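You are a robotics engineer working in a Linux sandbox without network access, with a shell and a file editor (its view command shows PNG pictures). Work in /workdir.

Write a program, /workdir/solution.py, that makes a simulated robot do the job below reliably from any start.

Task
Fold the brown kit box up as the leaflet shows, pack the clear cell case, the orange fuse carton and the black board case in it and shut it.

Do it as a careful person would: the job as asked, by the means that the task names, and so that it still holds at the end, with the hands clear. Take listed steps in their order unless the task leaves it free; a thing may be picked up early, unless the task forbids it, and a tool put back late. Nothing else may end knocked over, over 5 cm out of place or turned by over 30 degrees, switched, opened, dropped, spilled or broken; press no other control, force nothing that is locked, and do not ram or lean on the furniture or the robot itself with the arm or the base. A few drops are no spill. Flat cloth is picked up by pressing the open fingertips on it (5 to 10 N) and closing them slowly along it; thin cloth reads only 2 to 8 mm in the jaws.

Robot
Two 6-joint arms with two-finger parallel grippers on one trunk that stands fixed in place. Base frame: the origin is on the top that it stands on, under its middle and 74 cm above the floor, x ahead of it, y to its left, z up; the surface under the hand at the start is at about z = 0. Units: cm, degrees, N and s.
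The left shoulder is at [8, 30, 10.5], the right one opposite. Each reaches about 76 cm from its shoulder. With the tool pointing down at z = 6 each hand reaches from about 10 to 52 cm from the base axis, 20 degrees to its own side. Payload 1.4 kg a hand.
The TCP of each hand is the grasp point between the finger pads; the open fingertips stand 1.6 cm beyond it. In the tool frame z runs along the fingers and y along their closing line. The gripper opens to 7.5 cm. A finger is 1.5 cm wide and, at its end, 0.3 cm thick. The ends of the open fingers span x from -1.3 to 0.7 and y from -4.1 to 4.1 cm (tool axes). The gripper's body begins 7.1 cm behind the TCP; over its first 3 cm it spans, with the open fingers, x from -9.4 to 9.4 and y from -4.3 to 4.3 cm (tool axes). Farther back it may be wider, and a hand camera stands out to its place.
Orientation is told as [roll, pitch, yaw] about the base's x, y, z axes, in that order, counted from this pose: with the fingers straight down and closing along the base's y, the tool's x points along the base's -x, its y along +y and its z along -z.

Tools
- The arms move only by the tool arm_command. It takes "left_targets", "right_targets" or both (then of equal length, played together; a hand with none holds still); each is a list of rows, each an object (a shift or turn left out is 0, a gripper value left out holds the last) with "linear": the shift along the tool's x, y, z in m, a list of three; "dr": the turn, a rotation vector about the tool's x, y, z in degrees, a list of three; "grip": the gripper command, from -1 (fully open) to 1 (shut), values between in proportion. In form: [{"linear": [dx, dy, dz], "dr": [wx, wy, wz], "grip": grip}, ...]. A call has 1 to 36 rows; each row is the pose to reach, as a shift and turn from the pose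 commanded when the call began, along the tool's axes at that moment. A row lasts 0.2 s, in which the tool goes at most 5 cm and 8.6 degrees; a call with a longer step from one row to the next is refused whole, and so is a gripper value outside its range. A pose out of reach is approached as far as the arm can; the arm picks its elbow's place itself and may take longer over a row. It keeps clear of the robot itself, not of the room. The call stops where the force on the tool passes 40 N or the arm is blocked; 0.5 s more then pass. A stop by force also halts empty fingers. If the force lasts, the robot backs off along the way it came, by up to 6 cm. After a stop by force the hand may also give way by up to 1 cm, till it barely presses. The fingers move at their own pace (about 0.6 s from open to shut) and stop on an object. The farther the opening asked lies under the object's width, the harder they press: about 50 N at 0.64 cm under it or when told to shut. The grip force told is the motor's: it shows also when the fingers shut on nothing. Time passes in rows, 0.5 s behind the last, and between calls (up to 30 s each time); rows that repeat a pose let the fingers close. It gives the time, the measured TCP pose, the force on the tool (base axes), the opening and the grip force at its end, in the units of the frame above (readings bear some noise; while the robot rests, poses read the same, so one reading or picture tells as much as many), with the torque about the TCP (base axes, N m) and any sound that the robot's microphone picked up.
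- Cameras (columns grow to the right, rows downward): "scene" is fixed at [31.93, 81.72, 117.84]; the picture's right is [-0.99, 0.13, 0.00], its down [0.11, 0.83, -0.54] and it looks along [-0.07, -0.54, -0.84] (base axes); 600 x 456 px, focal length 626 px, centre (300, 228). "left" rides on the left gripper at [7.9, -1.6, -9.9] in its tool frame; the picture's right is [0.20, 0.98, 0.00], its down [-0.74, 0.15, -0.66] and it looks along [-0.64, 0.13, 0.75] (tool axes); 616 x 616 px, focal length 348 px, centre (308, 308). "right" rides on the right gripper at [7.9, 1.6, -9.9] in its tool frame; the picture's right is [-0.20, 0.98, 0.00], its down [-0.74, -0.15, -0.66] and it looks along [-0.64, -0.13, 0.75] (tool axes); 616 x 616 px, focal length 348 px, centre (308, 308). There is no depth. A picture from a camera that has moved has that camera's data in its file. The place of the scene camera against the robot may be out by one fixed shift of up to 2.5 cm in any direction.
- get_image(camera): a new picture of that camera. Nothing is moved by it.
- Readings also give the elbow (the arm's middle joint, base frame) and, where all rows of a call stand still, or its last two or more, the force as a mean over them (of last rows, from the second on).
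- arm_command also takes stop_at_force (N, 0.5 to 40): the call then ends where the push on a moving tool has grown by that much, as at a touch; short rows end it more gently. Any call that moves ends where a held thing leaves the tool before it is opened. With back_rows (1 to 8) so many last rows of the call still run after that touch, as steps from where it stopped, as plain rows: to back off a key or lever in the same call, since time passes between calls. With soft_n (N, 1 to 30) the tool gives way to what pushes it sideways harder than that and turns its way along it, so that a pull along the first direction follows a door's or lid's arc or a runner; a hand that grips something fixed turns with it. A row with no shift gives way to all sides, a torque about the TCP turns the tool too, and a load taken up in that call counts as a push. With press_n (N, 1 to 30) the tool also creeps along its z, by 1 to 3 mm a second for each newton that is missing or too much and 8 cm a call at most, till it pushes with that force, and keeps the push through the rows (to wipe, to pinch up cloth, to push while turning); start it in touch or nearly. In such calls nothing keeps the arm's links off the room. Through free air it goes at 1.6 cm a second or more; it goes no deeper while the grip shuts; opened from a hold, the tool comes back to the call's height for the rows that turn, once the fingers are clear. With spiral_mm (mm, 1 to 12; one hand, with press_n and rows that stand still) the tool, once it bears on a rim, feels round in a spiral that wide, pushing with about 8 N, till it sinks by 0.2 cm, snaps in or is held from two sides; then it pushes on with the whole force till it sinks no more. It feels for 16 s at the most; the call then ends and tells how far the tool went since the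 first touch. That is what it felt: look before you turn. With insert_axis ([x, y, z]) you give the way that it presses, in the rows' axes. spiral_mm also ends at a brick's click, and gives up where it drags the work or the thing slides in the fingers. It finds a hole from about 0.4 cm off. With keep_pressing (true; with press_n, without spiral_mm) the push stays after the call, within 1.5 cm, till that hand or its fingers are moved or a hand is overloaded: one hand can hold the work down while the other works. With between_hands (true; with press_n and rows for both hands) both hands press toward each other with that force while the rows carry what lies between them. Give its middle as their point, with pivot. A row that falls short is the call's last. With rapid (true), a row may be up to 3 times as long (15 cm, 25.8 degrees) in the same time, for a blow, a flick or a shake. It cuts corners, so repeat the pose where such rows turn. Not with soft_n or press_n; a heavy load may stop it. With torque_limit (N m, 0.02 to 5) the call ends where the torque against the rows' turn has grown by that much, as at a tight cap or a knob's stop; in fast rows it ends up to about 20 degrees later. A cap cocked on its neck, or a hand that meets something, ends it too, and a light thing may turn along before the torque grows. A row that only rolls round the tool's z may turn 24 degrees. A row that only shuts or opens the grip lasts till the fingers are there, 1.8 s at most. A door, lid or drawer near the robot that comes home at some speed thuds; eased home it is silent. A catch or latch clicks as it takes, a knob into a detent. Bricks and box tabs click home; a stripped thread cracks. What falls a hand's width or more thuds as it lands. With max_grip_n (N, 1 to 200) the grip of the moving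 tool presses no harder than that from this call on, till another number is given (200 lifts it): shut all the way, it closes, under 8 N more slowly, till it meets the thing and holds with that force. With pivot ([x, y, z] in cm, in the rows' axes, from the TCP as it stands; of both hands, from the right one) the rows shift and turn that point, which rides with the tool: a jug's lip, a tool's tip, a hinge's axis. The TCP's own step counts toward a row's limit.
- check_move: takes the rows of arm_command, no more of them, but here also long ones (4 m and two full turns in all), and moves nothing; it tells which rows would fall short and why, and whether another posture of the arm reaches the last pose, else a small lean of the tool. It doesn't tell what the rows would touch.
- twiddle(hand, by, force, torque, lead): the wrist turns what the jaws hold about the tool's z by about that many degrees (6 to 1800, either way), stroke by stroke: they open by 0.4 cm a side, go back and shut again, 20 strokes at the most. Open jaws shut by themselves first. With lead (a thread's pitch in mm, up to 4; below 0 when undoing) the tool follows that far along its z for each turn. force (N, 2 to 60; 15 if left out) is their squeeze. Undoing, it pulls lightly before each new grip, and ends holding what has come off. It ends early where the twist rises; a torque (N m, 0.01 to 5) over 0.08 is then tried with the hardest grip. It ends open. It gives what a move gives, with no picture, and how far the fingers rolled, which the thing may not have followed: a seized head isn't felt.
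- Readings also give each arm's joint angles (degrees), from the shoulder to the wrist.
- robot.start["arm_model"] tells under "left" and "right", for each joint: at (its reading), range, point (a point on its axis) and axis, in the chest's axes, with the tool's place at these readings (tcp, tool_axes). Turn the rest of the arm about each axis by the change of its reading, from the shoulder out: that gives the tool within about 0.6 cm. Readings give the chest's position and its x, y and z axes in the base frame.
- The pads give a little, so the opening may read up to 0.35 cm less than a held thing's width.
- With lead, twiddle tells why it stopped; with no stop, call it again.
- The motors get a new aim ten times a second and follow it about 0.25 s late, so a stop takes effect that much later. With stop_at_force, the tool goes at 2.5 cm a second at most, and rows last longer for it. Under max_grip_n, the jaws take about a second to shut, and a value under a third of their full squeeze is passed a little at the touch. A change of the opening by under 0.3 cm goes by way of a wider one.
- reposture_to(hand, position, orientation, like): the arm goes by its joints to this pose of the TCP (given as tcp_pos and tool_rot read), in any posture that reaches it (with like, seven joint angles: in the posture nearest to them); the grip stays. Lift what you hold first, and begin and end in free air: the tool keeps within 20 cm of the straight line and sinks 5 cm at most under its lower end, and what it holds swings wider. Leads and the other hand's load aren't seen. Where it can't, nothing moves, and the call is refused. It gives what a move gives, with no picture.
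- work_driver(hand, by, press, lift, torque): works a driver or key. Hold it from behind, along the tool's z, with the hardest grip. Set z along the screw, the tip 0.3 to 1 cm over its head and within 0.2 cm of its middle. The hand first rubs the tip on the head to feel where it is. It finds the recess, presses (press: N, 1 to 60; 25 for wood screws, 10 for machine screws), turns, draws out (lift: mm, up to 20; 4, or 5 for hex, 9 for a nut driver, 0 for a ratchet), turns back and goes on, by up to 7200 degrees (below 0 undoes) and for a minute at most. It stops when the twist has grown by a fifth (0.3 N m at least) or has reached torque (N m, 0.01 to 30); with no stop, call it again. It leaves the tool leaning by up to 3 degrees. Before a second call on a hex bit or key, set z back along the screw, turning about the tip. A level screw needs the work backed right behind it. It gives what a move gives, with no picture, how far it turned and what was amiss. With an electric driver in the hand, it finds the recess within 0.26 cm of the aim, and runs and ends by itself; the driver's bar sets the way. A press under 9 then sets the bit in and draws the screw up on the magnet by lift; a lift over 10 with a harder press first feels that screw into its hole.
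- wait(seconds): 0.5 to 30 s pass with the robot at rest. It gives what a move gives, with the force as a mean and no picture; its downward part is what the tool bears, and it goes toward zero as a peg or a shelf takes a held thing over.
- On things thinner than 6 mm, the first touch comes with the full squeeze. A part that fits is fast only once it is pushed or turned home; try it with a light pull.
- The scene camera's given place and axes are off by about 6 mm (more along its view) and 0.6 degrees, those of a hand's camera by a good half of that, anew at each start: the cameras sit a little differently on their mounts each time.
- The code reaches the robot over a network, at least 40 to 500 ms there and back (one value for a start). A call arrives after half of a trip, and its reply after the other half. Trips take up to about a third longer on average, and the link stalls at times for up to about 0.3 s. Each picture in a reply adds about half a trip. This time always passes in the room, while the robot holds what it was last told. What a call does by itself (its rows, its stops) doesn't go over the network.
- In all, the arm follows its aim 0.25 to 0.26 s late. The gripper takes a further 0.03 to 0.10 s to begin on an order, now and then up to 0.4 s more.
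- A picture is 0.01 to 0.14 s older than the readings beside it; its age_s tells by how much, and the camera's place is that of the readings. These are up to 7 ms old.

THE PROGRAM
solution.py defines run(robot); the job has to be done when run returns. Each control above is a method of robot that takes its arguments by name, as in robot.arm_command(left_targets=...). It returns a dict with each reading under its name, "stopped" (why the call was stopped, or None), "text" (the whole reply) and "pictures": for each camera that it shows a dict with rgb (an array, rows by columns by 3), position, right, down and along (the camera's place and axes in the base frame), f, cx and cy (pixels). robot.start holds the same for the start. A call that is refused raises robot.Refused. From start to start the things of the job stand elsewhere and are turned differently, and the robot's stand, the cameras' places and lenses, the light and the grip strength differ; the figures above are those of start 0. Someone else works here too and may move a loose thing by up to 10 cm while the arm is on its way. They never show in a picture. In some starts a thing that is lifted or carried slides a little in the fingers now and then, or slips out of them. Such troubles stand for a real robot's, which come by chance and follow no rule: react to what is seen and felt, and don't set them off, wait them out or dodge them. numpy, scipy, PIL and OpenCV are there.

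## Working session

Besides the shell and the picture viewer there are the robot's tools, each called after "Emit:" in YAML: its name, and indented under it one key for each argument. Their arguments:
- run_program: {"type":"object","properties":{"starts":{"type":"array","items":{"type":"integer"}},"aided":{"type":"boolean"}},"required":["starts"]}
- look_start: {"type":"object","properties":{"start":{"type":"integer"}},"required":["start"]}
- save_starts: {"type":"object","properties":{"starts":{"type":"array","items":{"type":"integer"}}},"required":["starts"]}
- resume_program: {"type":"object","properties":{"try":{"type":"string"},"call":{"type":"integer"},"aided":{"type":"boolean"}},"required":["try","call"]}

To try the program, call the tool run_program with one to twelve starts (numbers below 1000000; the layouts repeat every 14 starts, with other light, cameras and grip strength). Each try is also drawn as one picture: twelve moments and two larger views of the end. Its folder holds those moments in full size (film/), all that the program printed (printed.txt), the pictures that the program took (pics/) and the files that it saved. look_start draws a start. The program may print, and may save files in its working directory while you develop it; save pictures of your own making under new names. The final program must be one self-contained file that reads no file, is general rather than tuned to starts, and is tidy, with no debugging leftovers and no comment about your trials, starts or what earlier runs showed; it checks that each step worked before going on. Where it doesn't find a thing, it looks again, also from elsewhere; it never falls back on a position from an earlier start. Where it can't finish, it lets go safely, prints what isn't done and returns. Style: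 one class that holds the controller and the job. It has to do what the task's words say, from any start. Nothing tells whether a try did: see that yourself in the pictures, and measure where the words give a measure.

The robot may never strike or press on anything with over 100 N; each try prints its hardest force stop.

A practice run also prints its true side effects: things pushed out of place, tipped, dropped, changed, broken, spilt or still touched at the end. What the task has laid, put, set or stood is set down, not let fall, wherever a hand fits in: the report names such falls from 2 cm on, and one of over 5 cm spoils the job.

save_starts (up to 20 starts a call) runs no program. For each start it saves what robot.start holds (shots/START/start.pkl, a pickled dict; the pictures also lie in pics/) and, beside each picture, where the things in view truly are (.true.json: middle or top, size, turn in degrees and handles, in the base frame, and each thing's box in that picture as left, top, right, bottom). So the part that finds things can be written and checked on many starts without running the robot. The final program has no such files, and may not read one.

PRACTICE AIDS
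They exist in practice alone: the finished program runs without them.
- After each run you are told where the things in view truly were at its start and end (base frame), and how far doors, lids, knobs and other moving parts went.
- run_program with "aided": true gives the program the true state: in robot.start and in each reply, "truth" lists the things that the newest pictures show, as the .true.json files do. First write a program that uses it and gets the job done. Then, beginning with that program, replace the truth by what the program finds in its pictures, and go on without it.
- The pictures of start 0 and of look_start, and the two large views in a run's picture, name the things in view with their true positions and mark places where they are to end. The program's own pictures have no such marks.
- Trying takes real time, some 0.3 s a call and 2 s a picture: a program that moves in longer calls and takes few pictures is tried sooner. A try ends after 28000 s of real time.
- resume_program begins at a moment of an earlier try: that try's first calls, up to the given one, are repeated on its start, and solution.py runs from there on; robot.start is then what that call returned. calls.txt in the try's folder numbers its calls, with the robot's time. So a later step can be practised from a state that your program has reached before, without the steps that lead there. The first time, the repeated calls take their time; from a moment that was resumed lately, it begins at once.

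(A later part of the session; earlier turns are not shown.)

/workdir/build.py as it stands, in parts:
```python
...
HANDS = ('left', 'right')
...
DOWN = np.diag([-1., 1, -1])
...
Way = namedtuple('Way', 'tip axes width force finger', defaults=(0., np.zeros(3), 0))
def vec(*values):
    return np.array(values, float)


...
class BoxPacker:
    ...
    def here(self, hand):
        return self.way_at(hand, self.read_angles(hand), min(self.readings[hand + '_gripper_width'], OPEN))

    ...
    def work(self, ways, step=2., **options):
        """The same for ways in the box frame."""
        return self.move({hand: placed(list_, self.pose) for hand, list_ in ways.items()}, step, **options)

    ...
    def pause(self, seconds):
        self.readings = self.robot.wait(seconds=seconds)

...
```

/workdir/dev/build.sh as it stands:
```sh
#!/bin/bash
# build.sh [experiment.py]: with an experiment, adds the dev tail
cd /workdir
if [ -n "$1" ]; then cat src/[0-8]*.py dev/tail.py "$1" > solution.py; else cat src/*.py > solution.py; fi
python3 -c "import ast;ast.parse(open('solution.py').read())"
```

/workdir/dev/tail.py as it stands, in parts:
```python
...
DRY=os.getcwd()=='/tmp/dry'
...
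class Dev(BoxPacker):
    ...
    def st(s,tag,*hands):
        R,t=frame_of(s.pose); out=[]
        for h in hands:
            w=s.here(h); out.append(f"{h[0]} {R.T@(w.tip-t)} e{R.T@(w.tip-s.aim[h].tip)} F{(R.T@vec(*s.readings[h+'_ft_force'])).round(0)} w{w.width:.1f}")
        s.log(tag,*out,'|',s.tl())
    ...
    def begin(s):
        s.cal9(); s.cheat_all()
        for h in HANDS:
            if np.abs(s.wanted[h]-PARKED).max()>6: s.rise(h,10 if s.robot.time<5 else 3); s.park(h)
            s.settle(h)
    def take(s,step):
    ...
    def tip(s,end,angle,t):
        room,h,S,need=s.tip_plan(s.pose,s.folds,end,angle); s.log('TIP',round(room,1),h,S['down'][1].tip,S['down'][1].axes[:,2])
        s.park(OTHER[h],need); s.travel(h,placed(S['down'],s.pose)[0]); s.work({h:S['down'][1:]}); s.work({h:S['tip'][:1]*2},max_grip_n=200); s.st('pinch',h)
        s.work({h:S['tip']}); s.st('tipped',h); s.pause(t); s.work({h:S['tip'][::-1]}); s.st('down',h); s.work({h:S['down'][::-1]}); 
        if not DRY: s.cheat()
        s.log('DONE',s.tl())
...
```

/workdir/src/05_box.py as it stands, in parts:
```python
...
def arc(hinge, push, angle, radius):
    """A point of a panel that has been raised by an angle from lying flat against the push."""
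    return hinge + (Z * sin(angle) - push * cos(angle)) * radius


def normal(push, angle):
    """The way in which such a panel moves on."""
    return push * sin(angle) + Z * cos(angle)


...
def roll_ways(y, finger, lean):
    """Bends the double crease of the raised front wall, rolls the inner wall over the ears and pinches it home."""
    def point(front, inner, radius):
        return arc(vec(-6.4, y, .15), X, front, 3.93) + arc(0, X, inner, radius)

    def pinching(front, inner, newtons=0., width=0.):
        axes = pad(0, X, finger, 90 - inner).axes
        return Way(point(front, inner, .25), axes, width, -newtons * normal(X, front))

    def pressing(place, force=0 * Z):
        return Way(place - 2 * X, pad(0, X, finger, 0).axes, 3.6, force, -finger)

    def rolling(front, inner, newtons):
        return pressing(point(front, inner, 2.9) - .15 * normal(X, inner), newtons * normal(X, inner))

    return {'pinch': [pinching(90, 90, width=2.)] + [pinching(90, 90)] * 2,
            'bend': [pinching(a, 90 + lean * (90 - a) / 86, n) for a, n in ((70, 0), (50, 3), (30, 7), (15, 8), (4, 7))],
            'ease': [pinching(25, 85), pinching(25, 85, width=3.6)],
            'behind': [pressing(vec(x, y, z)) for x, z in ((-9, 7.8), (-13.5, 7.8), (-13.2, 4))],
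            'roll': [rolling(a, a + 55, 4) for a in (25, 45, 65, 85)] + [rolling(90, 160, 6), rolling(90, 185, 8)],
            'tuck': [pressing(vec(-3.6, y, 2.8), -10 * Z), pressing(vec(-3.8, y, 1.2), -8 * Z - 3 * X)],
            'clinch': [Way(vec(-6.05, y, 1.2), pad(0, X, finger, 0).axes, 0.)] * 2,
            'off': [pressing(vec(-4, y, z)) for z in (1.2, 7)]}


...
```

Emit:
resume_program:
  try: "035_start9"
  call: 178
  aided: true

```text
start 9: the program ran to its end; ended at 600 s after 32 calls; force stops 0; side effects: kit box is still touched; kit box inner is still touched; picture: runs/037_start9/film.png
truly, at the start (base frame, cm): brown kit box middle [20.9, -14.1, 0.2], turned 139.0 degrees; clear cell case middle [0.9, -11.5, 1.2], turned 148.0 degrees; brown kit box inside top [20.8, -14.3, 0.3], turned 139.0 degrees; orange fuse carton middle [20.2, 21.5, 1.4], turned -114.0 degrees; black board case middle [10.8, -47.2, 1.1], turned 38.0 degrees; parts bin middle [53.5, 35.0, 6.3], turned -90.0 degrees; brown kit box left side middle [29.2, -21.5, 0.2], turned to 0.0 degrees (shut 90.0, open 0.0); brown kit box left front ear middle [34.8, -15.1, 0.2], turned to 0.0 degrees (shut 90.0, open 0.0); brown kit box left back ear middle [23.7, -27.7, 0.2], turned to 0.0 degrees (shut 90.0, open 0.0); leaflet middle [54.7, -15.6, 13.3], turned -85.0 degrees; brown kit box left lid wing middle [17.6, -33.2, 0.2], turned to 0.0 degrees (shut 90.0, open 0.0); brown kit box front wall middle [26.4, -7.8, 0.2], turned to -0.0 degrees (shut 90.0, open 0.0); brown kit box back wall middle [15.3, -20.4, 0.2], turned to -0.0 degrees (shut 90.0, open 0.0); brown kit box wall top middle [27.9, -6.1, 0.2], turned to -0.0 degrees (shut 90.0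, open 0.0); brown kit box inner wall middle [29.4, -4.4, 0.2], turned to 0.0 degrees (shut 90.0, open 0.0); brown kit box lid middle [10.2, -26.3, 0.2], turned to -0.0 degrees (shut 90.0, open 0.0)
truly, at the end (base frame, cm): brown kit box middle [21.4, 15.2, 0.1], turned 0.0 degrees; clear cell case middle [21.6, -48.1, 1.2], turned 30.0 degrees; brown kit box inside top [21.4, 15.3, 0.3], turned 0.0 degrees; black board case middle [10.8, -47.2, 1.1], turned 38.0 degrees; brown kit box inner wall middle [21.3, 10.3, 2.8], turned to 79.6 degrees (shut 90.0, open 0.0); brown kit box front wall middle [21.3, 8.6, 2.1], turned to 86.0 degrees (shut 90.0, open 0.0); brown kit box wall top middle [21.3, 8.8, 4.2], turned to 66.3 degrees (shut 90.0, open 0.0); brown kit box back wall middle [21.4, 23.5, 0.1], turned to 0.1 degrees (shut 90.0, open 0.0); brown kit box right back ear middle [28.4, 21.2, 2.2], turned to 90.1 degrees (shut 90.0, open 0.0); brown kit box right front ear middle [28.1, 9.0, 2.2], turned to 89.1 degrees (shut 90.0, open 0.0); brown kit box left back ear middle [14.4, 21.3, 2.2], turned to 89.3 degrees (shut 90.0, open 0.0); brown kit box right side middle [30.6, 15.1, 2.1], turned to 87.5 degrees (shut 90.0, open 0.0); brown kit box left side middle [12.1, 15.2, 2.1], turned to 87.5 degrees (shut 90.0, open 0.0); brown kit box lid middle [21.5, 31.4, 0.2], turned to 0.3 degrees (shut 90.0, open 0.0); brown kit box right lid wing middle [31.6, 31.6, 0.2], turned to 0.3 degrees (shut 90.0, open 0.0); brown kit box left lid wing middle [11.4, 31.7, 0.2], turned to 0.1 degrees (shut 90.0, open 0.0)
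truly, parts that move: brown kit box left side turns from 90 (shut) to 0 (open) degrees: 0 at the start, 0 to 90.7 on the way, 87.5 at the end; brown kit box left front ear turns from 90 (shut) to 0 (open) degrees: 0 at the start, 0 to 102.6 on the way, 89.1 at the end; brown kit box left back ear turns from 90 (shut) to 0 (open) degrees: 0 at the start, 0 to 89.4 on the way, 89.3 at the end; brown kit box left lid wing turns from 90 (shut) to 0 (open) degrees: 0 at the start, 0 to 0.1 on the way, 0.1 at the end; brown kit box front wall turns from 90 (shut) to 0 (open) degrees: -0 at the start, -0 to 91.9 on the way, 86 at the end; brown kit box back wall turns from 90 (shut) to 0 (open) degrees: -0 at the start, -11.7 to 0.2 on the way, 0.1 at the end; brown kit box wall top turns from 90 (shut) to 0 (open) degrees: -0 at the start, -0 to 98 on the way, 66.3 at the end; brown kit box inner wall turns from 90 (shut) to 0 (open) degrees: 0 at the start, 0 to 111.6 on the way, 79.6 at the end
```

```bash
cd /workdir; d=$(ls -d runs/* | tail -1); tail -n +9 $d/log.txt | cut -c1-170
```

```text
#15 t569 pinch r [-7.   0.5  4.2] e[-0.6 -0.1 -0.2] F[1. 1. 1.] w0.2 | RFE=88 front=83 box[21.4 15.2 90. ]
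#16 t572 bend r [-10.5   0.6   0.6] e[-0.2 -0.  -0. ] F[ 2.  1. 10.] w0.2 | front=8 rim=78 inner=6 box[21.4 15.2 90. ]
#17 t576 bent r [-10.5   0.6   0.6] e[-0.2 -0.  -0. ] F[2. 0. 8.] w0.2 |  box[21.4 15.2 90. ]
#18 t579 ease r [-10.    0.5   2. ] e[ 0.  -0.1 -0.1] F[ 4. -0.  0.] w3.6 | front=28 rim=44 inner=1 box[21.4 15.2 90. ]
#19 t581 behind r [-15.    0.7   4.1] e[0.2 0.1 0.1] F[0. 0. 2.] w3.6 |  box[21.4 15.2 90. ]
#20 t582 roll r [-10.6   0.3   5.4] e[ 2.  -0.3  0.8] F[-8.  2. -1.] w3.5 | front=49 rim=54 box[21.4 15.2 90. ]
#21 t584 roll r [-9.1  0.4  5.9] e[ 1.7 -0.2  0.1] F[-7.  1. -2.] w3.5 | front=64 box[21.4 15.2 90. ]
#22 t585 roll r [-7.5  0.6  6.2] e[ 1.2  0.  -0.1] F[-11.   3.  -2.] w3.5 | front=73 rim=59 inner=3 box[21.4 15.2 90. ]
#23 t587 roll r [-6.2  0.7  5.7] e[ 0.4  0.1 -0.4] F[-12.   1.  -0.] w3.5 | RFE=90 front=84 rim=64 inner=5 box[21.4 15.2 90. ]
#24 t588 roll r [-5.3  0.7  5. ] e[ 0.4  0.1 -0.2] F[-10.   2.   2.] w3.5 | RS=82 RFE=103 front=92 inner=10 LFE=103 box[21.4 15.2 90. ]
#25 t589 roll r [-5.4  0.5  3.9] e[ 0.1 -0.1 -0.1] F[ 1. -1. 10.] w3.6 | RS=88 rim=80 inner=15 LS=88 box[21.4 15.2 90. ]
#26 t590 tuck r [-5.5  0.6  2.1] e[ 0.1  0.  -0.7] F[1. 0. 8.] w3.6 | RS=91 RFE=94 rim=98 inner=33 LFE=94 LS=91 box[21.4 15.2 90. ]
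#27 t591 tuck r [-6.   0.6  0.3] e[-0.2 -0.  -0.9] F[ 8. -3. 10.] w3.6 | inner=52 box[21.4 15.2 90. ]
#28 t593 tucked r [-6.   0.6  0.3] e[-0.2 -0.  -0.9] F[ 7. -2.  8.] w3.6 | RFE=91 front=90 LFE=91 box[21.4 15.2 90. ]
#29 t595 clinch r [-6.3  0.6  0.4] e[-0.2 -0.  -0.8] F[ 5. -1. -2.] w0.9 | RS=88 rim=68 inner=112 LS=88 box[21.4 15.2 90. ]
#30 t597 pinched r [-6.3  0.6  0.4] e[-0.2 -0.  -0.8] F[ 4. -1. -2.] w0.9 |  box[21.4 15.2 90. ]
#31 t599 open r [-5.7  0.5  0.6] e[ 0.3 -0.1 -0.6] F[ 0. -1. -1.] w3.6 | RFE=89 front=86 rim=66 inner=80 LFE=89 box[21.4 15.2 90. ]
```

```bash
cd /workdir; export OMP_NUM_THREADS=1
cat > exp/e8.py <<'E'
@guarded
def run(robot):
    g=Dev(robot); g.begin()
    if DRY: g.pose=vec(21.4,15.2,90); g.folds={'left side':82,'right side':80,'front':23,**{f'{a} {b} ear':90 for a in HANDS for b in ('front','back')}}; g.items={}
    h,o,S=g.take('front')
    g.work({h:S['under']+S['raise']},1.)
    g.work({h:S['pinch']},max_grip_n=30); g.st('pinch',h)
    g.work({h:S['bend']},.7); g.st('bend',h); g.pause(4)
    g.work({h:S['ease']+S['behind']}); g.work({h:S['roll']},.7); g.st('roll',h)
    A=S['clinch'][0].axes; y=S['clinch'][0].tip[1]; f=S['tuck'][0].finger
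    def at(x,z,w,F): return Way(vec(x-w/2,y,z),A,w,F,f)
    for w in (at(-3.8,3.0,3.4,-7*Z), at(-4.2,2.5,2.8,-5*Z-2*X), at(-4.8,2.3,2.0,-3*Z)):
        g.work({h:[w]},.5); g.st('tuck',h)
    c=Way(vec(-6.05,y,2.3),A,0.,-2*Z)
    g.work({h:[c,c]},max_grip_n=14); g.st('clinch',h)
    for z,n in ((2,8),(1.7,14),(1.4,20),(1.1,25)):
        g.work({h:[c._replace(tip=vec(-6.05,y,z),force=-n*Z)]},.3); g.st('down',h)
    c=c._replace(tip=vec(-6.05,y,1.1),force=0*Z)
    g.work({h:[c]}); g.st('ease',h)
    g.work({h:[c._replace(width=2.5)]*2}); g.st('open',h); g.pause(2); g.st('open',h)
E
dev/build.sh exp/e8.py; python3 dev/dry.py 9; grep -E "PLAN|TIP|TROUBLE" /tmp/dry/log.txt
```

```text
#7 t8 PLAN front 1.7 right x [ 0. -1.  0.] 1 hold [3.5 0.  0.3] [-0.4  0.2 -0.9]
```

Emit:
resume_program:
  try: "035_start9"
  call: 178
  aided: true

```text
start 9: the program ran to its end; ended at 590 s after 22 calls; force stops 1, the hardest at 40 N; side effects: kit box is still touched; kit box front is still touched; kit box inner is still touched; picture: runs/038_start9/film.png
truly, at the start (base frame, cm): brown kit box middle [20.9, -14.1, 0.2], turned 139.0 degrees; clear cell case middle [0.9, -11.5, 1.2], turned 148.0 degrees; brown kit box inside top [20.8, -14.3, 0.3], turned 139.0 degrees; orange fuse carton middle [20.2, 21.5, 1.4], turned -114.0 degrees; black board case middle [10.8, -47.2, 1.1], turned 38.0 degrees; parts bin middle [53.5, 35.0, 6.3], turned -90.0 degrees; brown kit box left side middle [29.2, -21.5, 0.2], turned to 0.0 degrees (shut 90.0, open 0.0); brown kit box left front ear middle [34.8, -15.1, 0.2], turned to 0.0 degrees (shut 90.0, open 0.0); brown kit box left back ear middle [23.7, -27.7, 0.2], turned to 0.0 degrees (shut 90.0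, open 0.0); leaflet middle [54.7, -15.6, 13.3], turned -85.0 degrees; brown kit box left lid wing middle [17.6, -33.2, 0.2], turned to 0.0 degrees (shut 90.0, open 0.0); brown kit box front wall middle [26.4, -7.8, 0.2], turned to -0.0 degrees (shut 90.0, open 0.0); brown kit box back wall middle [15.3, -20.4, 0.2], turned to -0.0 degrees (shut 90.0, open 0.0); brown kit box wall top middle [27.9, -6.1, 0.2], turned to -0.0 degrees (shut 90.0, open 0.0); brown kit box inner wall middle [29.4, -4.4, 0.2], turned to 0.0 degrees (shut 90.0, open 0.0); brown kit box lid middle [10.2, -26.3, 0.2], turned to -0.0 degrees (shut 90.0, open 0.0)
truly, at the end (base frame, cm): brown kit box middle [21.6, 15.1, 0.2], turned 0.0 degrees; clear cell case middle [21.6, -48.1, 1.2], turned 30.0 degrees; brown kit box inside top [21.6, 15.3, 0.3], turned 0.0 degrees; black board case middle [10.8, -47.2, 1.1], turned 38.0 degrees; brown kit box inner wall middle [21.5, 10.2, 2.3], turned to 57.4 degrees (shut 90.0, open 0.0); brown kit box front wall middle [21.5, 8.7, 2.2], turned to 89.4 degrees (shut 90.0, open 0.0); brown kit box wall top middle [21.5, 9.0, 4.0], turned to 97.8 degrees (shut 90.0, open 0.0); brown kit box back wall middle [21.6, 23.5, 0.2], turned to -0.8 degrees (shut 90.0, open 0.0); brown kit box right back ear middle [28.5, 21.2, 2.1], turned to 90.1 degrees (shut 90.0, open 0.0); brown kit box right front ear middle [28.2, 9.0, 2.1], turned to 89.7 degrees (shut 90.0, open 0.0); brown kit box left back ear middle [14.7, 21.3, 2.1], turned to 89.3 degrees (shut 90.0, open 0.0); brown kit box right side middle [30.7, 15.1, 2.2], turned to 90.7 degrees (shut 90.0, open 0.0); brown kit box left side middle [12.5, 15.2, 2.2], turned to 91.5 degrees (shut 90.0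, open 0.0); brown kit box lid middle [21.6, 31.4, 0.2], turned to 0.7 degrees (shut 90.0, open 0.0); brown kit box right lid wing middle [31.8, 31.6, 0.2], turned to 0.3 degrees (shut 90.0, open 0.0); brown kit box left lid wing middle [11.5, 31.7, 0.2], turned to 0.1 degrees (shut 90.0, open 0.0)
truly, parts that move: brown kit box left side turns from 90 (shut) to 0 (open) degrees: 0 at the start, 0 to 92 on the way, 91.5 at the end; brown kit box left front ear turns from 90 (shut) to 0 (open) degrees: 0 at the start, 0 to 100.3 on the way, 90.7 at the end; brown kit box left back ear turns from 90 (shut) to 0 (open) degrees: 0 at the start, 0 to 89.4 on the way, 89.3 at the end; brown kit box left lid wing turns from 90 (shut) to 0 (open) degrees: 0 at the start, 0 to 0.1 on the way, 0.1 at the end; brown kit box front wall turns from 90 (shut) to 0 (open) degrees: -0 at the start, -0 to 90.8 on the way, 89.4 at the end; brown kit box back wall turns from 90 (shut) to 0 (open) degrees: -0 at the start, -11.7 to 0.2 on the way, -0.8 at the end; brown kit box wall top turns from 90 (shut) to 0 (open) degrees: -0 at the start, -0 to 97.8 on the way, 97.8 at the end; brown kit box inner wall turns from 90 (shut) to 0 (open) degrees: 0 at the start, 0 to 57.4 on the way, 57.4 at the end
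TROUBLE move failed
```

```bash
cd /workdir; d=$(ls -d runs/* | tail -1); tail -n +3 $d/log.txt | cut -c1-170
```

```text
#10 t564 pinch r [-7.1  0.5  4.3] e[-0.7 -0.1 -0.1] F[ 2. -0.  0.] w0.3 | front=82 rim=7 inner=4 box[21.4 15.2 90. ]
#11 t567 bend r [-10.6   0.5   0.3] e[-0.2 -0.1 -0.4] F[1. 1. 7.] w0.3 | front=1 rim=85 inner=6 box[21.4 15.2 90. ]
#14 t581 roll r [-5.6  0.7  3.7] e[-0.1  0.1 -0.3] F[-5.  0.  6.] w3.6 | RS=91 RFE=100 front=85 rim=93 inner=11 LFE=100 LS=91 box[21.4 15.2 90. ]
#15 t582 tuck r [-5.4  0.7  3.5] e[0.1 0.1 0.5] F[ 2. -0. 12.] w3.4 | rim=95 box[21.4 15.2 90. ]
#16 t583 tuck r [-5.6  0.4  3.5] e[-0.  -0.2  1. ] F[ 5. -1. 12.] w3.0 | rim=93 inner=17 LFE=99 box[21.4 15.2 90. ]
#17 t584 tuck r [-5.6  0.6  3.5] e[ 0.2 -0.   1.2] F[-2. -0.  6.] w2.5 | RFE=98 rim=91 inner=23 box[21.4 15.2 90. ]
#18 t586 clinch r [-5.7  0.4  3.6] e[ 0.3 -0.2  1.3] F[2. 1. 7.] w2.4 |  box[21.4 15.2 90. ]
#19 t587 down r [-5.7  0.5  3.4] e[ 0.3 -0.1  1.4] F[ 6.  0. 16.] w2.4 | LFE=97 box[21.4 15.2 90. ]
#20 t588 down r [-5.9  0.5  3.2] e[ 0.2 -0.1  1.5] F[ 1.  2. 22.] w2.4 | inner=24 box[21.4 15.2 90. ]
#21 t589 down r [-6.   0.6  2.7] e[0.  0.  1.3] F[ 1.  2. 26.] w2.3 | RFE=96 inner=28 box[21.4 15.2 90. ]
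#22 t590     ! stopped in row 2 (right hand): the force on the tool passed its limit at 40 N (the readings are from after the stop); the commanded pose is now the measure
#22 t590 FAILED {'right': (array([  73.1,   39.8,   87.8,   65.8,   84.1, -104.8]), array([  73.1,   40.5,   88.5,   65.5,   83.6, -104.8]))} RFE=90 front=89 rim=98 inner
TROUBLE move failed
```

```bash
cd /workdir; export OMP_NUM_THREADS=1; python3 - <<'E'
s=open('exp/e8.py').read()
a=s.index("    for w in (at(-3.8"); 
s=s[:a]+'''    def on(psi,n):
        p=arc(vec(-5.7,y,4.08),X,psi,2.5)-.15*normal(X,psi)
        return at(p[0],p[2],p[0]+7.4,n*normal(X,psi))
    for w in (on(185,10),on(205,9),on(225,7),on(243,4)):
        g.work({h:[w]},.5); g.st('tuck',h)
    for z,w,n in ((1.9,1.6,4),(1.7,1.2,8),(1.4,1.0,12),(1.1,.9,14),(.8,.9,14)):
        c=Way(vec(-6.55+w/2,y,z),A,w,-n*Z)
        g.work({h:[c,c]},.3,max_grip_n=20); g.st('down',h)
    c=c._replace(force=0*Z)
    g.work({h:[c]}); g.st('ease',h)
    g.work({h:[c._replace(width=2.5)]*2}); g.st('open',h); g.pause(2); g.st('open',h)
'''
s=s.replace("g.work({h:S['roll']},.7)","g.work({h:S['roll'][:-1]},.7)")
open('exp/e8.py','w').write(s)
E
dev/build.sh exp/e8.py; python3 dev/dry.py 9; grep -E "PLAN|TIP|TROUBLE" /tmp/dry/log.txt
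```

```text
#7 t8 PLAN front 1.7 right x [ 0. -1.  0.] 1 hold [3.5 0.  0.3] [-0.4  0.2 -0.9]
```

Emit:
resume_program:
  try: "035_start9"
  call: 178
  aided: true

```text
start 9: the program ran to its end; ended at 599 s after 26 calls; force stops 0; side effects: kit box is still touched; kit box front is still touched; kit box inner is still touched; picture: runs/039_start9/film.png
truly, at the start (base frame, cm): brown kit box middle [20.9, -14.1, 0.2], turned 139.0 degrees; clear cell case middle [0.9, -11.5, 1.2], turned 148.0 degrees; brown kit box inside top [20.8, -14.3, 0.3], turned 139.0 degrees; orange fuse carton middle [20.2, 21.5, 1.4], turned -114.0 degrees; black board case middle [10.8, -47.2, 1.1], turned 38.0 degrees; parts bin middle [53.5, 35.0, 6.3], turned -90.0 degrees; brown kit box left side middle [29.2, -21.5, 0.2], turned to 0.0 degrees (shut 90.0, open 0.0); brown kit box left front ear middle [34.8, -15.1, 0.2], turned to 0.0 degrees (shut 90.0, open 0.0); brown kit box left back ear middle [23.7, -27.7, 0.2], turned to 0.0 degrees (shut 90.0, open 0.0); leaflet middle [54.7, -15.6, 13.3], turned -85.0 degrees; brown kit box left lid wing middle [17.6, -33.2, 0.2], turned to 0.0 degrees (shut 90.0, open 0.0); brown kit box front wall middle [26.4, -7.8, 0.2], turned to -0.0 degrees (shut 90.0, open 0.0); brown kit box back wall middle [15.3, -20.4, 0.2], turned to -0.0 degrees (shut 90.0, open 0.0); brown kit box wall top middle [27.9, -6.1, 0.2], turned to -0.0 degrees (shut 90.0, open 0.0); brown kit box inner wall middle [29.4, -4.4, 0.2], turned to 0.0 degrees (shut 90.0, open 0.0); brown kit box lid middle [10.2, -26.3, 0.2], turned to -0.0 degrees (shut 90.0, open 0.0)
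truly, at the end (base frame, cm): brown kit box middle [21.4, 15.2, 0.1], turned 0.0 degrees; clear cell case middle [21.6, -48.1, 1.2], turned 30.0 degrees; brown kit box inside top [21.4, 15.3, 0.3], turned 0.0 degrees; orange fuse carton middle [31.6, -42.1, 1.4], turned -180.0 degrees; black board case middle [10.8, -47.2, 1.1], turned 38.0 degrees; brown kit box wall top middle [21.4, 9.0, 4.1], turned to 92.1 degrees (shut 90.0, open 0.0); brown kit box inner wall middle [21.4, 10.7, 2.7], turned to 43.3 degrees (shut 90.0, open 0.0); brown kit box front wall middle [21.4, 8.7, 2.1], turned to 87.9 degrees (shut 90.0, open 0.0); brown kit box back wall middle [21.5, 23.5, 0.1], turned to 0.1 degrees (shut 90.0, open 0.0); brown kit box right back ear middle [28.4, 21.2, 2.1], turned to 90.1 degrees (shut 90.0, open 0.0); brown kit box right front ear middle [28.1, 9.0, 2.1], turned to 89.8 degrees (shut 90.0, open 0.0); brown kit box left back ear middle [14.5, 21.3, 2.1], turned to 89.3 degrees (shut 90.0, open 0.0); brown kit box right side middle [30.6, 15.1, 2.1], turned to 89.0 degrees (shut 90.0, open 0.0); brown kit box left side middle [12.2, 15.2, 2.1], turned to 89.0 degrees (shut 90.0, open 0.0); brown kit box lid middle [21.5, 31.4, 0.2], turned to 0.4 degrees (shut 90.0, open 0.0); brown kit box right lid wing middle [31.6, 31.6, 0.2], turned to 0.3 degrees (shut 90.0, open 0.0)
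truly, parts that move: brown kit box left side turns from 90 (shut) to 0 (open) degrees: 0 at the start, 0 to 92 on the way, 89 at the end; brown kit box left front ear turns from 90 (shut) to 0 (open) degrees: 0 at the start, 0 to 106.2 on the way, 89.5 at the end; brown kit box left back ear turns from 90 (shut) to 0 (open) degrees: 0 at the start, 0 to 89.4 on the way, 89.3 at the end; brown kit box left lid wing turns from 90 (shut) to 0 (open) degrees: 0 at the start, 0 to 0.1 on the way, 0.1 at the end; brown kit box front wall turns from 90 (shut) to 0 (open) degrees: -0 at the start, -0 to 91.4 on the way, 87.9 at the end; brown kit box back wall turns from 90 (shut) to 0 (open) degrees: -0 at the start, -11.7 to 0.2 on the way, 0.1 at the end; brown kit box wall top turns from 90 (shut) to 0 (open) degrees: -0 at the start, -0 to 98.3 on the way, 92.1 at the end; brown kit box inner wall turns from 90 (shut) to 0 (open) degrees: 0 at the start, 0 to 56.9 on the way, 43.3 at the end
```

```bash
cd /workdir; d=$(ls -d runs/* | tail -1); tail -n +5 $d/log.txt | cut -c1-170
```

```text
#14 t580 roll r [-5.1  0.7  4.8] e[ 0.6  0.1 -0.4] F[-5.  1.  5.] w3.6 | RS=83 RFE=105 front=90 rim=72 inner=7 LFE=105 LS=83 box[21.4 15.2 90. ]
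#15 t581 tuck r [-5.4  0.6  3.5] e[-0.1 -0.  -0.5] F[ 4. -1. 10.] w4.2 | RS=91 rim=87 inner=15 LS=91 box[21.4 15.2 90. ]
#16 t583 tuck r [-5.6  0.4  3.3] e[-0.2 -0.2  0.2] F[ 7. -1. 12.] w4.1 | rim=90 box[21.4 15.2 90. ]
#17 t584 tuck r [-5.7  0.2  3.2] e[-0.  -0.4  0.7] F[4. 1. 8.] w3.6 | RFE=94 front=86 rim=95 inner=18 LFE=96 box[21.4 15.2 90. ]
#18 t585 tuck r [-5.7  0.2  3.2] e[ 0.2 -0.4  1.3] F[8. 0. 7.] w3.0 | inner=22 box[21.4 15.2 90. ]
#19 t587 down r [-5.8  0.4  3.1] e[-0.  -0.2  1.2] F[-8.  4.  7.] w2.0 | RFE=90 front=88 rim=98 inner=31 LFE=91 box[21.4 15.2 90. ]
#20 t589 down r [-6.   0.4  3.1] e[-0.1 -0.2  1.4] F[-1.  1. 13.] w1.5 | inner=47 box[21.4 15.2 90. ]
#21 t590 down r [-6.1  0.4  2.9] e[-0.  -0.2  1.5] F[ 0.  1. 18.] w1.3 | inner=57 box[21.4 15.2 90. ]
#22 t592 down r [-6.1  0.4  2.8] e[ 0.  -0.2  1.7] F[-0.  1. 20.] w1.3 |  box[21.4 15.2 90. ]
#23 t594 down r [-6.1  0.4  2.8] e[ 0.  -0.2  2. ] F[-6.  3. 22.] w1.3 |  box[21.4 15.2 90. ]
#24 t595 ease r [-6.   0.3  3. ] e[ 0.1 -0.3  2.2] F[-5.  3.  8.] w1.3 |  box[21.4 15.2 90. ]
#25 t597 open r [-5.5  0.2  2.5] e[ 0.6 -0.4  1.7] F[-1.  1.  5.] w2.5 | RS=89 rim=92 inner=43 LS=89 box[21.4 15.2 90. ]
#26 t599 open r [-5.5  0.2  2.5] e[ 0.6 -0.4  1.7] F[-1.  2.  6.] w2.5 |  box[21.4 15.2 90. ]
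```

```bash
cd /workdir; export OMP_NUM_THREADS=1; python3 - <<'E'
s=open('exp/e8.py').read()
a=s.index("    for w in (on(185"); b=s.index("    for z,w,n in")
s=s[:a]+'''    for w in (at(-3.2,3.8,4.2,-10*Z),at(-3.2,2.6,4.2,-15*Z),at(-3.6,1.6,3.8,-10*Z-2*X),at(-4.3,1.3,3.1,-3*X),at(-4.5,2.0,2.8,-2*X)):
        g.work({h:[w]},.5); g.st('tuck',h)
'''+s[b:]
s=s.replace("((1.9,1.6,4),(1.7,1.2,8),(1.4,1.0,12),(1.1,.9,14),(.8,.9,14))","((1.9,1.6,2),(1.7,1.2,6),(1.4,1.0,10),(1.1,.9,12),(.8,.9,12))")
open('exp/e8.py','w').write(s)
E
sed -i 's/\[rolling(a, a + 55, 4) for a in (25, 45, 65, 85)\] + \[rolling(90, 160, 6), rolling(90, 185, 8)\]/[rolling(a, a + 55, 3.5) for a in (25, 45, 65, 80)] + [rolling(85, 155, 5), rolling(90, 185, 8)]/' src/05_box.py
dev/build.sh exp/e8.py; python3 dev/dry.py 9; grep -E "PLAN|TIP|TROUBLE" /tmp/dry/log.txt
```

```text
#7 t8 PLAN front 1.7 right x [ 0. -1.  0.] 1 hold [3.5 0.  0.3] [-0.4  0.2 -0.9]
```

Emit:
resume_program:
  try: "035_start9"
  call: 178
  aided: true

```text
start 9: the program ran to its end; ended at 604 s after 27 calls; force stops 0; side effects: kit box is still touched; kit box front is still touched; kit box inner is still touched; picture: runs/040_start9/film.png
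truly, at the start (base frame, cm): brown kit box middle [20.9, -14.1, 0.2], turned 139.0 degrees; clear cell case middle [0.9, -11.5, 1.2], turned 148.0 degrees; brown kit box inside top [20.8, -14.3, 0.3], turned 139.0 degrees; orange fuse carton middle [20.2, 21.5, 1.4], turned -114.0 degrees; black board case middle [10.8, -47.2, 1.1], turned 38.0 degrees; parts bin middle [53.5, 35.0, 6.3], turned -90.0 degrees; brown kit box left side middle [29.2, -21.5, 0.2], turned to 0.0 degrees (shut 90.0, open 0.0); brown kit box left front ear middle [34.8, -15.1, 0.2], turned to 0.0 degrees (shut 90.0, open 0.0); brown kit box left back ear middle [23.7, -27.7, 0.2], turned to 0.0 degrees (shut 90.0, open 0.0); leaflet middle [54.7, -15.6, 13.3], turned -85.0 degrees; brown kit box left lid wing middle [17.6, -33.2, 0.2], turned to 0.0 degrees (shut 90.0, open 0.0); brown kit box front wall middle [26.4, -7.8, 0.2], turned to -0.0 degrees (shut 90.0, open 0.0); brown kit box back wall middle [15.3, -20.4, 0.2], turned to -0.0 degrees (shut 90.0, open 0.0); brown kit box wall top middle [27.9, -6.1, 0.2], turned to -0.0 degrees (shut 90.0, open 0.0); brown kit box inner wall middle [29.4, -4.4, 0.2], turned to 0.0 degrees (shut 90.0, open 0.0); brown kit box lid middle [10.2, -26.3, 0.2], turned to -0.0 degrees (shut 90.0, open 0.0)
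truly, at the end (base frame, cm): brown kit box middle [21.4, 15.2, 0.1], turned 0.0 degrees; clear cell case middle [21.6, -48.1, 1.2], turned 30.0 degrees; brown kit box inside top [21.4, 15.3, 0.3], turned 0.0 degrees; orange fuse carton middle [31.6, -42.1, 1.4], turned -180.0 degrees; black board case middle [10.8, -47.2, 1.1], turned 38.0 degrees; brown kit box wall top middle [21.4, 9.0, 4.0], turned to 97.3 degrees (shut 90.0, open 0.0); brown kit box inner wall middle [21.4, 10.7, 2.6], turned to 38.6 degrees (shut 90.0, open 0.0); brown kit box front wall middle [21.4, 8.7, 2.1], turned to 89.0 degrees (shut 90.0, open 0.0); brown kit box back wall middle [21.5, 23.5, 0.1], turned to 0.2 degrees (shut 90.0, open 0.0); brown kit box right back ear middle [28.4, 21.2, 2.1], turned to 90.1 degrees (shut 90.0, open 0.0); brown kit box right front ear middle [28.1, 9.1, 2.1], turned to 89.8 degrees (shut 90.0, open 0.0); brown kit box left back ear middle [14.5, 21.3, 2.1], turned to 89.3 degrees (shut 90.0, open 0.0); brown kit box right side middle [30.6, 15.1, 2.1], turned to 90.0 degrees (shut 90.0, open 0.0); brown kit box left side middle [12.3, 15.2, 2.1], turned to 90.0 degrees (shut 90.0, open 0.0); brown kit box lid middle [21.5, 31.4, 0.2], turned to 0.4 degrees (shut 90.0, open 0.0); brown kit box right lid wing middle [31.6, 31.6, 0.2], turned to 0.3 degrees (shut 90.0, open 0.0)
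truly, parts that move: brown kit box left side turns from 90 (shut) to 0 (open) degrees: 0 at the start, 0 to 92 on the way, 90 at the end; brown kit box left front ear turns from 90 (shut) to 0 (open) degrees: 0 at the start, 0 to 113.9 on the way, 90.4 at the end; brown kit box left back ear turns from 90 (shut) to 0 (open) degrees: 0 at the start, 0 to 89.4 on the way, 89.3 at the end; brown kit box left lid wing turns from 90 (shut) to 0 (open) degrees: 0 at the start, 0 to 0.1 on the way, 0.1 at the end; brown kit box front wall turns from 90 (shut) to 0 (open) degrees: -0 at the start, -0.1 to 91.9 on the way, 89 at the end; brown kit box back wall turns from 90 (shut) to 0 (open) degrees: -0 at the start, -11.7 to 0.2 on the way, 0.2 at the end; brown kit box wall top turns from 90 (shut) to 0 (open) degrees: -0 at the start, -0 to 97.3 on the way, 97.3 at the end; brown kit box inner wall turns from 90 (shut) to 0 (open) degrees: 0 at the start, 0 to 38.6 on the way, 38.6 at the end
```

```bash
cd /workdir; d=$(ls -d runs/* | tail -1); tail -n +5 $d/log.txt | cut -c1-170
```

```text
#14 t580 roll r [-5.7  0.7  5.1] e[ 0.5  0.1 -0.3] F[-10.   1.   0.] w3.6 | RFE=99 front=81 rim=78 LFE=98 box[21.4 15.2 90. ]
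#15 t582 tuck r [-5.1  0.7  3.8] e[ 0.2  0.1 -0. ] F[-3.  0.  9.] w4.2 | RS=90 RFE=115 front=92 rim=84 inner=11 LFE=114 LS=90 box[21.4 15.2 90. ]
#16 t583 tuck r [-5.2  0.8  3.4] e[0.1 0.2 0.8] F[ 2. -1. 22.] w4.2 | rim=81 inner=19 box[21.4 15.2 90. ]
#17 t585 tuck r [-5.2  0.5  3.3] e[ 0.3 -0.1  1.7] F[ 2.  0. 18.] w3.8 | RS=92 RFE=112 inner=22 LFE=111 LS=92 box[21.4 15.2 90. ]
#18 t586 tuck r [-5.2  0.3  3.4] e[ 0.7 -0.3  2.1] F[5. 0. 8.] w3.3 | inner=24 box[21.4 15.2 90. ]
#19 t587 tuck r [-5.3  0.3  3.5] e[ 0.6 -0.3  1.5] F[-0.  1.  2.] w3.1 | RFE=110 box[21.4 15.2 90. ]
#20 t588 down r [-5.1  0.4  3.4] e[ 0.6 -0.2  1.5] F[-6.  3.  5.] w3.0 | inner=27 LFE=110 box[21.4 15.2 90. ]
#21 t590 down r [-5.2  0.4  3.4] e[ 0.8 -0.2  1.7] F[ 6. -0. 12.] w2.8 | inner=29 box[21.4 15.2 90. ]
#22 t592 down r [-5.3  0.5  3.3] e[ 0.8 -0.1  1.9] F[ 0.  1. 16.] w2.7 | RFE=108 inner=31 LFE=108 box[21.4 15.2 90. ]
#23 t593 down r [-5.3  0.5  3.2] e[ 0.8 -0.1  2.1] F[-1.  2. 19.] w2.6 | rim=79 inner=32 box[21.4 15.2 90. ]
#24 t594 down r [-5.4  0.5  3.2] e[ 0.7 -0.1  2.4] F[-2.  2. 23.] w2.5 | RFE=106 inner=34 LFE=106 box[21.4 15.2 90. ]
#25 t596 ease r [-5.4  0.4  3.4] e[ 0.7 -0.2  2.6] F[-2.  3. 11.] w2.4 | inner=37 box[21.4 15.2 90. ]
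#26 t601 open r [-5.5  0.3  2.4] e[ 0.6 -0.3  1.6] F[-0.  2.  6.] w2.5 | RS=90 RFE=91 front=89 rim=97 inner=39 LFE=91 LS=90 box[21.4 15.2 90. ]
#27 t604 open r [-5.5  0.3  2.3] e[ 0.6 -0.3  1.5] F[-1.  1.  7.] w2.5 |  box[21.4 15.2 90. ]
```

```bash
cd /workdir; export OMP_NUM_THREADS=1
python3 - <<'E'
s=open('exp/e8.py').read()
a=s.index("    for w in (at(-3.2"); b=s.index("    for z,w,n in")
s=s[:a]+'''    for w in (at(-3.75,3.9,4.,-8*Z-X),at(-3.9,2.8,3.9,-13*Z-3*X),at(-4.2,1.8,3.1,-9*Z-2*X),at(-4.5,1.4,2.6,-2*Z),at(-4.6,2.0,2.3,0*X)):
        g.work({h:[w]},.5); g.st('tuck',h)
'''+s[b:]
open('exp/e8.py','w').write(s)
E
sed -i 's/(25, 45, 65, 80)\] + \[rolling(85, 155, 5)/(25, 45, 62, 75)] + [rolling(78, 155, 4.5)/; s/point(front, inner, 2.9)/point(front, inner, 3.2)/' src/05_box.py
dev/build.sh exp/e8.py; python3 dev/dry.py 9; grep -E "PLAN|TIP|TROUBLE" /tmp/dry/log.txt
```

```text
#7 t8 PLAN front 1.7 right x [ 0. -1.  0.] 1 hold [3.5 0.  0.3] [-0.4  0.2 -0.9]
```

Emit:
resume_program:
  try: "035_start9"
  call: 178
  aided: true

```text
start 9: the program ran to its end; ended at 604 s after 27 calls; force stops 0; side effects: kit box is still touched; kit box front is still touched; kit box inner is still touched; picture: runs/041_start9/film.png
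truly, at the start (base frame, cm): brown kit box middle [20.9, -14.1, 0.2], turned 139.0 degrees; clear cell case middle [0.9, -11.5, 1.2], turned 148.0 degrees; brown kit box inside top [20.8, -14.3, 0.3], turned 139.0 degrees; orange fuse carton middle [20.2, 21.5, 1.4], turned -114.0 degrees; black board case middle [10.8, -47.2, 1.1], turned 38.0 degrees; parts bin middle [53.5, 35.0, 6.3], turned -90.0 degrees; brown kit box left side middle [29.2, -21.5, 0.2], turned to 0.0 degrees (shut 90.0, open 0.0); brown kit box left front ear middle [34.8, -15.1, 0.2], turned to 0.0 degrees (shut 90.0, open 0.0); brown kit box left back ear middle [23.7, -27.7, 0.2], turned to 0.0 degrees (shut 90.0, open 0.0); leaflet middle [54.7, -15.6, 13.3], turned -85.0 degrees; brown kit box left lid wing middle [17.6, -33.2, 0.2], turned to 0.0 degrees (shut 90.0, open 0.0); brown kit box front wall middle [26.4, -7.8, 0.2], turned to -0.0 degrees (shut 90.0, open 0.0); brown kit box back wall middle [15.3, -20.4, 0.2], turned to -0.0 degrees (shut 90.0, open 0.0); brown kit box wall top middle [27.9, -6.1, 0.2], turned to -0.0 degrees (shut 90.0, open 0.0); brown kit box inner wall middle [29.4, -4.4, 0.2], turned to 0.0 degrees (shut 90.0, open 0.0); brown kit box lid middle [10.2, -26.3, 0.2], turned to -0.0 degrees (shut 90.0, open 0.0)
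truly, at the end (base frame, cm): brown kit box middle [21.4, 15.2, 0.1], turned 0.0 degrees; clear cell case middle [21.6, -48.1, 1.2], turned 30.0 degrees; brown kit box inside top [21.4, 15.3, 0.3], turned 0.0 degrees; orange fuse carton middle [31.6, -42.1, 1.4], turned -180.0 degrees; black board case middle [10.8, -47.2, 1.1], turned 38.0 degrees; brown kit box wall top middle [21.4, 9.0, 4.0], turned to 95.7 degrees (shut 90.0, open 0.0); brown kit box inner wall middle [21.4, 10.8, 2.8], turned to 33.9 degrees (shut 90.0, open 0.0); brown kit box front wall middle [21.4, 8.7, 2.1], turned to 88.4 degrees (shut 90.0, open 0.0); brown kit box back wall middle [21.5, 23.6, 0.1], turned to 0.2 degrees (shut 90.0, open 0.0); brown kit box right back ear middle [28.4, 21.2, 2.1], turned to 90.1 degrees (shut 90.0, open 0.0); brown kit box right front ear middle [28.1, 9.1, 2.1], turned to 90.8 degrees (shut 90.0, open 0.0); brown kit box left back ear middle [14.5, 21.3, 2.1], turned to 89.3 degrees (shut 90.0, open 0.0); brown kit box right side middle [30.6, 15.1, 2.1], turned to 89.8 degrees (shut 90.0, open 0.0); brown kit box left side middle [12.3, 15.2, 2.1], turned to 89.9 degrees (shut 90.0, open 0.0); brown kit box lid middle [21.5, 31.4, 0.2], turned to 0.4 degrees (shut 90.0, open 0.0); brown kit box right lid wing middle [31.6, 31.6, 0.2], turned to 0.3 degrees (shut 90.0, open 0.0)
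truly, parts that move: brown kit box left side turns from 90 (shut) to 0 (open) degrees: 0 at the start, 0 to 92.4 on the way, 89.9 at the end; brown kit box left front ear turns from 90 (shut) to 0 (open) degrees: 0 at the start, 0 to 102.7 on the way, 90.9 at the end; brown kit box left back ear turns from 90 (shut) to 0 (open) degrees: 0 at the start, 0 to 89.4 on the way, 89.3 at the end; brown kit box left lid wing turns from 90 (shut) to 0 (open) degrees: 0 at the start, 0 to 0.1 on the way, 0.1 at the end; brown kit box front wall turns from 90 (shut) to 0 (open) degrees: -0 at the start, -0 to 90.8 on the way, 88.4 at the end; brown kit box back wall turns from 90 (shut) to 0 (open) degrees: -0 at the start, -11.7 to 0.2 on the way, 0.2 at the end; brown kit box wall top turns from 90 (shut) to 0 (open) degrees: -0 at the start, -0 to 95.7 on the way, 95.7 at the end; brown kit box inner wall turns from 90 (shut) to 0 (open) degrees: 0 at the start, 0 to 37.6 on the way, 33.9 at the end
```

```bash
cd /workdir; d=$(ls -d runs/* | tail -1); tail -n +5 $d/log.txt | cut -c1-170
```

```text
#14 t580 roll r [-5.9  0.8  5.4] e[ 0.4  0.2 -0.1] F[-5. -0.  3.] w3.5 | RFE=93 front=75 rim=79 box[21.4 15.2 90. ]
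#15 t581 tuck r [-5.8  0.7  3.8] e[-0.   0.1 -0.1] F[ 1. -1.  8.] w4.1 | RS=91 RFE=102 front=80 rim=94 inner=12 LFE=102 LS=91 box[21.4 15.2 90. ]
#16 t582 tuck r [-5.9  0.5  3.3] e[-0.1 -0.1  0.5] F[ 4.  1. 18.] w4.0 | inner=17 box[21.4 15.2 90. ]
#17 t584 tuck r [-5.6  0.5  3.4] e[ 0.1 -0.1  1.6] F[ 1.  0. 19.] w3.4 | rim=90 inner=21 box[21.4 15.2 90. ]
#18 t585 tuck r [-5.7  0.5  3.5] e[ 0.1 -0.1  2.1] F[-5.  2. 11.] w2.9 | front=82 rim=86 inner=28 box[21.4 15.2 90. ]
#19 t586 tuck r [-5.8  0.5  3.6] e[-0.  -0.1  1.6] F[-8.  2.  2.] w2.7 | rim=82 inner=34 box[21.4 15.2 90. ]
#20 t587 down r [-5.8  0.6  3.6] e[-0.  -0.   1.7] F[-1. -0.  9.] w2.7 |  box[21.4 15.2 90. ]
#21 t589 down r [-5.8  0.5  3.5] e[ 0.1 -0.1  1.8] F[ 1.  1. 14.] w2.5 | RFE=100 LFE=100 box[21.4 15.2 90. ]
#22 t591 down r [-5.9  0.6  3.4] e[ 0.2 -0.   2. ] F[-1.  2. 16.] w2.4 | inner=36 box[21.4 15.2 90. ]
#23 t592 down r [-5.9  0.6  3.4] e[ 0.2 -0.   2.3] F[-0.  1. 22.] w2.4 |  box[21.4 15.2 90. ]
#24 t594 down r [-6.   0.6  3.4] e[0.1 0.  2.6] F[-1.  1. 23.] w2.4 | RFE=99 LFE=99 box[21.4 15.2 90. ]
#25 t595 ease r [-5.9  0.5  3.6] e[ 0.2 -0.1  2.8] F[-6.  2. 10.] w2.3 | inner=38 box[21.4 15.2 90. ]
#26 t601 open r [-5.5  0.4  2.7] e[ 0.6 -0.2  1.9] F[-2.  2.  6.] w2.5 | RFE=91 front=88 rim=95 inner=34 LFE=91 box[21.4 15.2 90. ]
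#27 t604 open r [-5.5  0.4  2.7] e[ 0.6 -0.2  1.9] F[-2.  1.  7.] w2.5 |  box[21.4 15.2 90. ]
```

```bash
cd /workdir; export OMP_NUM_THREADS=1
python3 - <<'E'
s=open('exp/e8.py').read()
a=s.index("    for w in (at(-3.75"); b=s.index("    for z,w,n in")
s=s[:a]+'''    for k in range(4):
        for w in (at(-3.6,3.9,4.,-8*Z),at(-3.6,2.6,4.,-12*Z)):
            g.work({h:[w]},.5); g.st('tuck',h)
        if g.here(h).tip[2]<2.7: break
        g.work({h:[at(-3.6,3.9,4.,-6*Z),at(-3.6,5.2,4.,2.5*X),at(-3.6,5.2,4.,2.5*X)]},.7); g.st('again',h)
    for w in (at(-3.9,1.5,3.6,-5*Z-2*X),at(-4.5,2.0,2.6,0*X)):
        g.work({h:[w]},.5); g.st('tucked',h)
'''+s[b:]
open('exp/e8.py','w').write(s)
E
sed -i 's/(25, 45, 62, 75)\] + \[rolling(78, 155, 4.5)/(25, 45, 65, 85)] + [rolling(90, 148, 4.5)/; s/point(front, inner, 3.2)/point(front, inner, 3.)/; s/rolling(a, a + 55, 3.5)/rolling(a, a + 52, 4)/' src/05_box.py
dev/build.sh exp/e8.py; python3 dev/dry.py 9; grep -E "PLAN|TIP|TROUBLE" /tmp/dry/log.txt
```

```text
#7 t8 PLAN front 1.7 right x [ 0. -1.  0.] 1 hold [3.5 0.  0.3] [-0.4  0.2 -0.9]
```

Emit:
resume_program:
  try: "035_start9"
  call: 178
  aided: true

```text
start 9: the program ran to its end; ended at 592 s after 23 calls; force stops 0; side effects: kit box is still touched; kit box front is still touched; kit box inner is still touched; picture: runs/042_start9/film.png
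truly, at the start (base frame, cm): brown kit box middle [20.9, -14.1, 0.2], turned 139.0 degrees; clear cell case middle [0.9, -11.5, 1.2], turned 148.0 degrees; brown kit box inside top [20.8, -14.3, 0.3], turned 139.0 degrees; orange fuse carton middle [20.2, 21.5, 1.4], turned -114.0 degrees; black board case middle [10.8, -47.2, 1.1], turned 38.0 degrees; parts bin middle [53.5, 35.0, 6.3], turned -90.0 degrees; brown kit box left side middle [29.2, -21.5, 0.2], turned to 0.0 degrees (shut 90.0, open 0.0); brown kit box left front ear middle [34.8, -15.1, 0.2], turned to 0.0 degrees (shut 90.0, open 0.0); brown kit box left back ear middle [23.7, -27.7, 0.2], turned to 0.0 degrees (shut 90.0, open 0.0); leaflet middle [54.7, -15.6, 13.3], turned -85.0 degrees; brown kit box left lid wing middle [17.6, -33.2, 0.2], turned to 0.0 degrees (shut 90.0, open 0.0); brown kit box front wall middle [26.4, -7.8, 0.2], turned to -0.0 degrees (shut 90.0, open 0.0); brown kit box back wall middle [15.3, -20.4, 0.2], turned to -0.0 degrees (shut 90.0, open 0.0); brown kit box wall top middle [27.9, -6.1, 0.2], turned to -0.0 degrees (shut 90.0, open 0.0); brown kit box inner wall middle [29.4, -4.4, 0.2], turned to 0.0 degrees (shut 90.0, open 0.0); brown kit box lid middle [10.2, -26.3, 0.2], turned to -0.0 degrees (shut 90.0, open 0.0)
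truly, at the end (base frame, cm): brown kit box middle [21.4, 15.3, 0.2], turned -1.0 degrees; clear cell case middle [21.6, -48.1, 1.2], turned 30.0 degrees; brown kit box inside top [21.4, 15.5, 0.4], turned -1.0 degrees; black board case middle [10.8, -47.2, 1.1], turned 38.0 degrees; brown kit box front wall middle [21.3, 8.2, 2.0], turned to 68.6 degrees (shut 90.0, open 0.0); brown kit box wall top middle [21.3, 7.5, 4.1], turned to 39.1 degrees (shut 90.0, open 0.0); brown kit box inner wall middle [21.3, 8.3, 6.3], turned to 2.0 degrees (shut 90.0, open 0.0); brown kit box back wall middle [21.5, 23.7, 0.2], turned to -2.3 degrees (shut 90.0, open 0.0); brown kit box left front ear middle [14.3, 9.4, 2.5], turned to 91.7 degrees (shut 90.0, open 0.0); brown kit box right back ear middle [28.8, 21.3, 2.6], turned to 90.1 degrees (shut 90.0, open 0.0); brown kit box left back ear middle [14.3, 21.5, 2.5], turned to 89.3 degrees (shut 90.0, open 0.0); brown kit box right front ear middle [28.4, 9.1, 2.5], turned to 88.2 degrees (shut 90.0, open 0.0); brown kit box right side middle [30.9, 15.2, 2.2], turned to 80.2 degrees (shut 90.0, open 0.0); brown kit box left side middle [12.0, 15.4, 2.2], turned to 81.8 degrees (shut 90.0, open 0.0); brown kit box lid middle [21.6, 31.5, 0.2], turned to 1.9 degrees (shut 90.0, open 0.0); brown kit box right lid wing middle [31.7, 31.7, 0.2], turned to 0.3 degrees (shut 90.0, open 0.0)
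truly, parts that move: brown kit box left side turns from 90 (shut) to 0 (open) degrees: 0 at the start, 0 to 92 on the way, 81.8 at the end; brown kit box left front ear turns from 90 (shut) to 0 (open) degrees: 0 at the start, 0 to 106.7 on the way, 91.7 at the end; brown kit box left back ear turns from 90 (shut) to 0 (open) degrees: 0 at the start, 0 to 89.4 on the way, 89.3 at the end; brown kit box left lid wing turns from 90 (shut) to 0 (open) degrees: 0 at the start, 0 to 0.1 on the way, 0.1 at the end; brown kit box front wall turns from 90 (shut) to 0 (open) degrees: -0 at the start, -0 to 90.8 on the way, 68.6 at the end; brown kit box back wall turns from 90 (shut) to 0 (open) degrees: -0 at the start, -11.7 to 0.2 on the way, -2.3 at the end; brown kit box wall top turns from 90 (shut) to 0 (open) degrees: -0 at the start, -0 to 87.9 on the way, 39.1 at the end; brown kit box inner wall turns from 90 (shut) to 0 (open) degrees: 0 at the start, 0 to 17.8 on the way, 2 at the end
TROUBLE move failed
```

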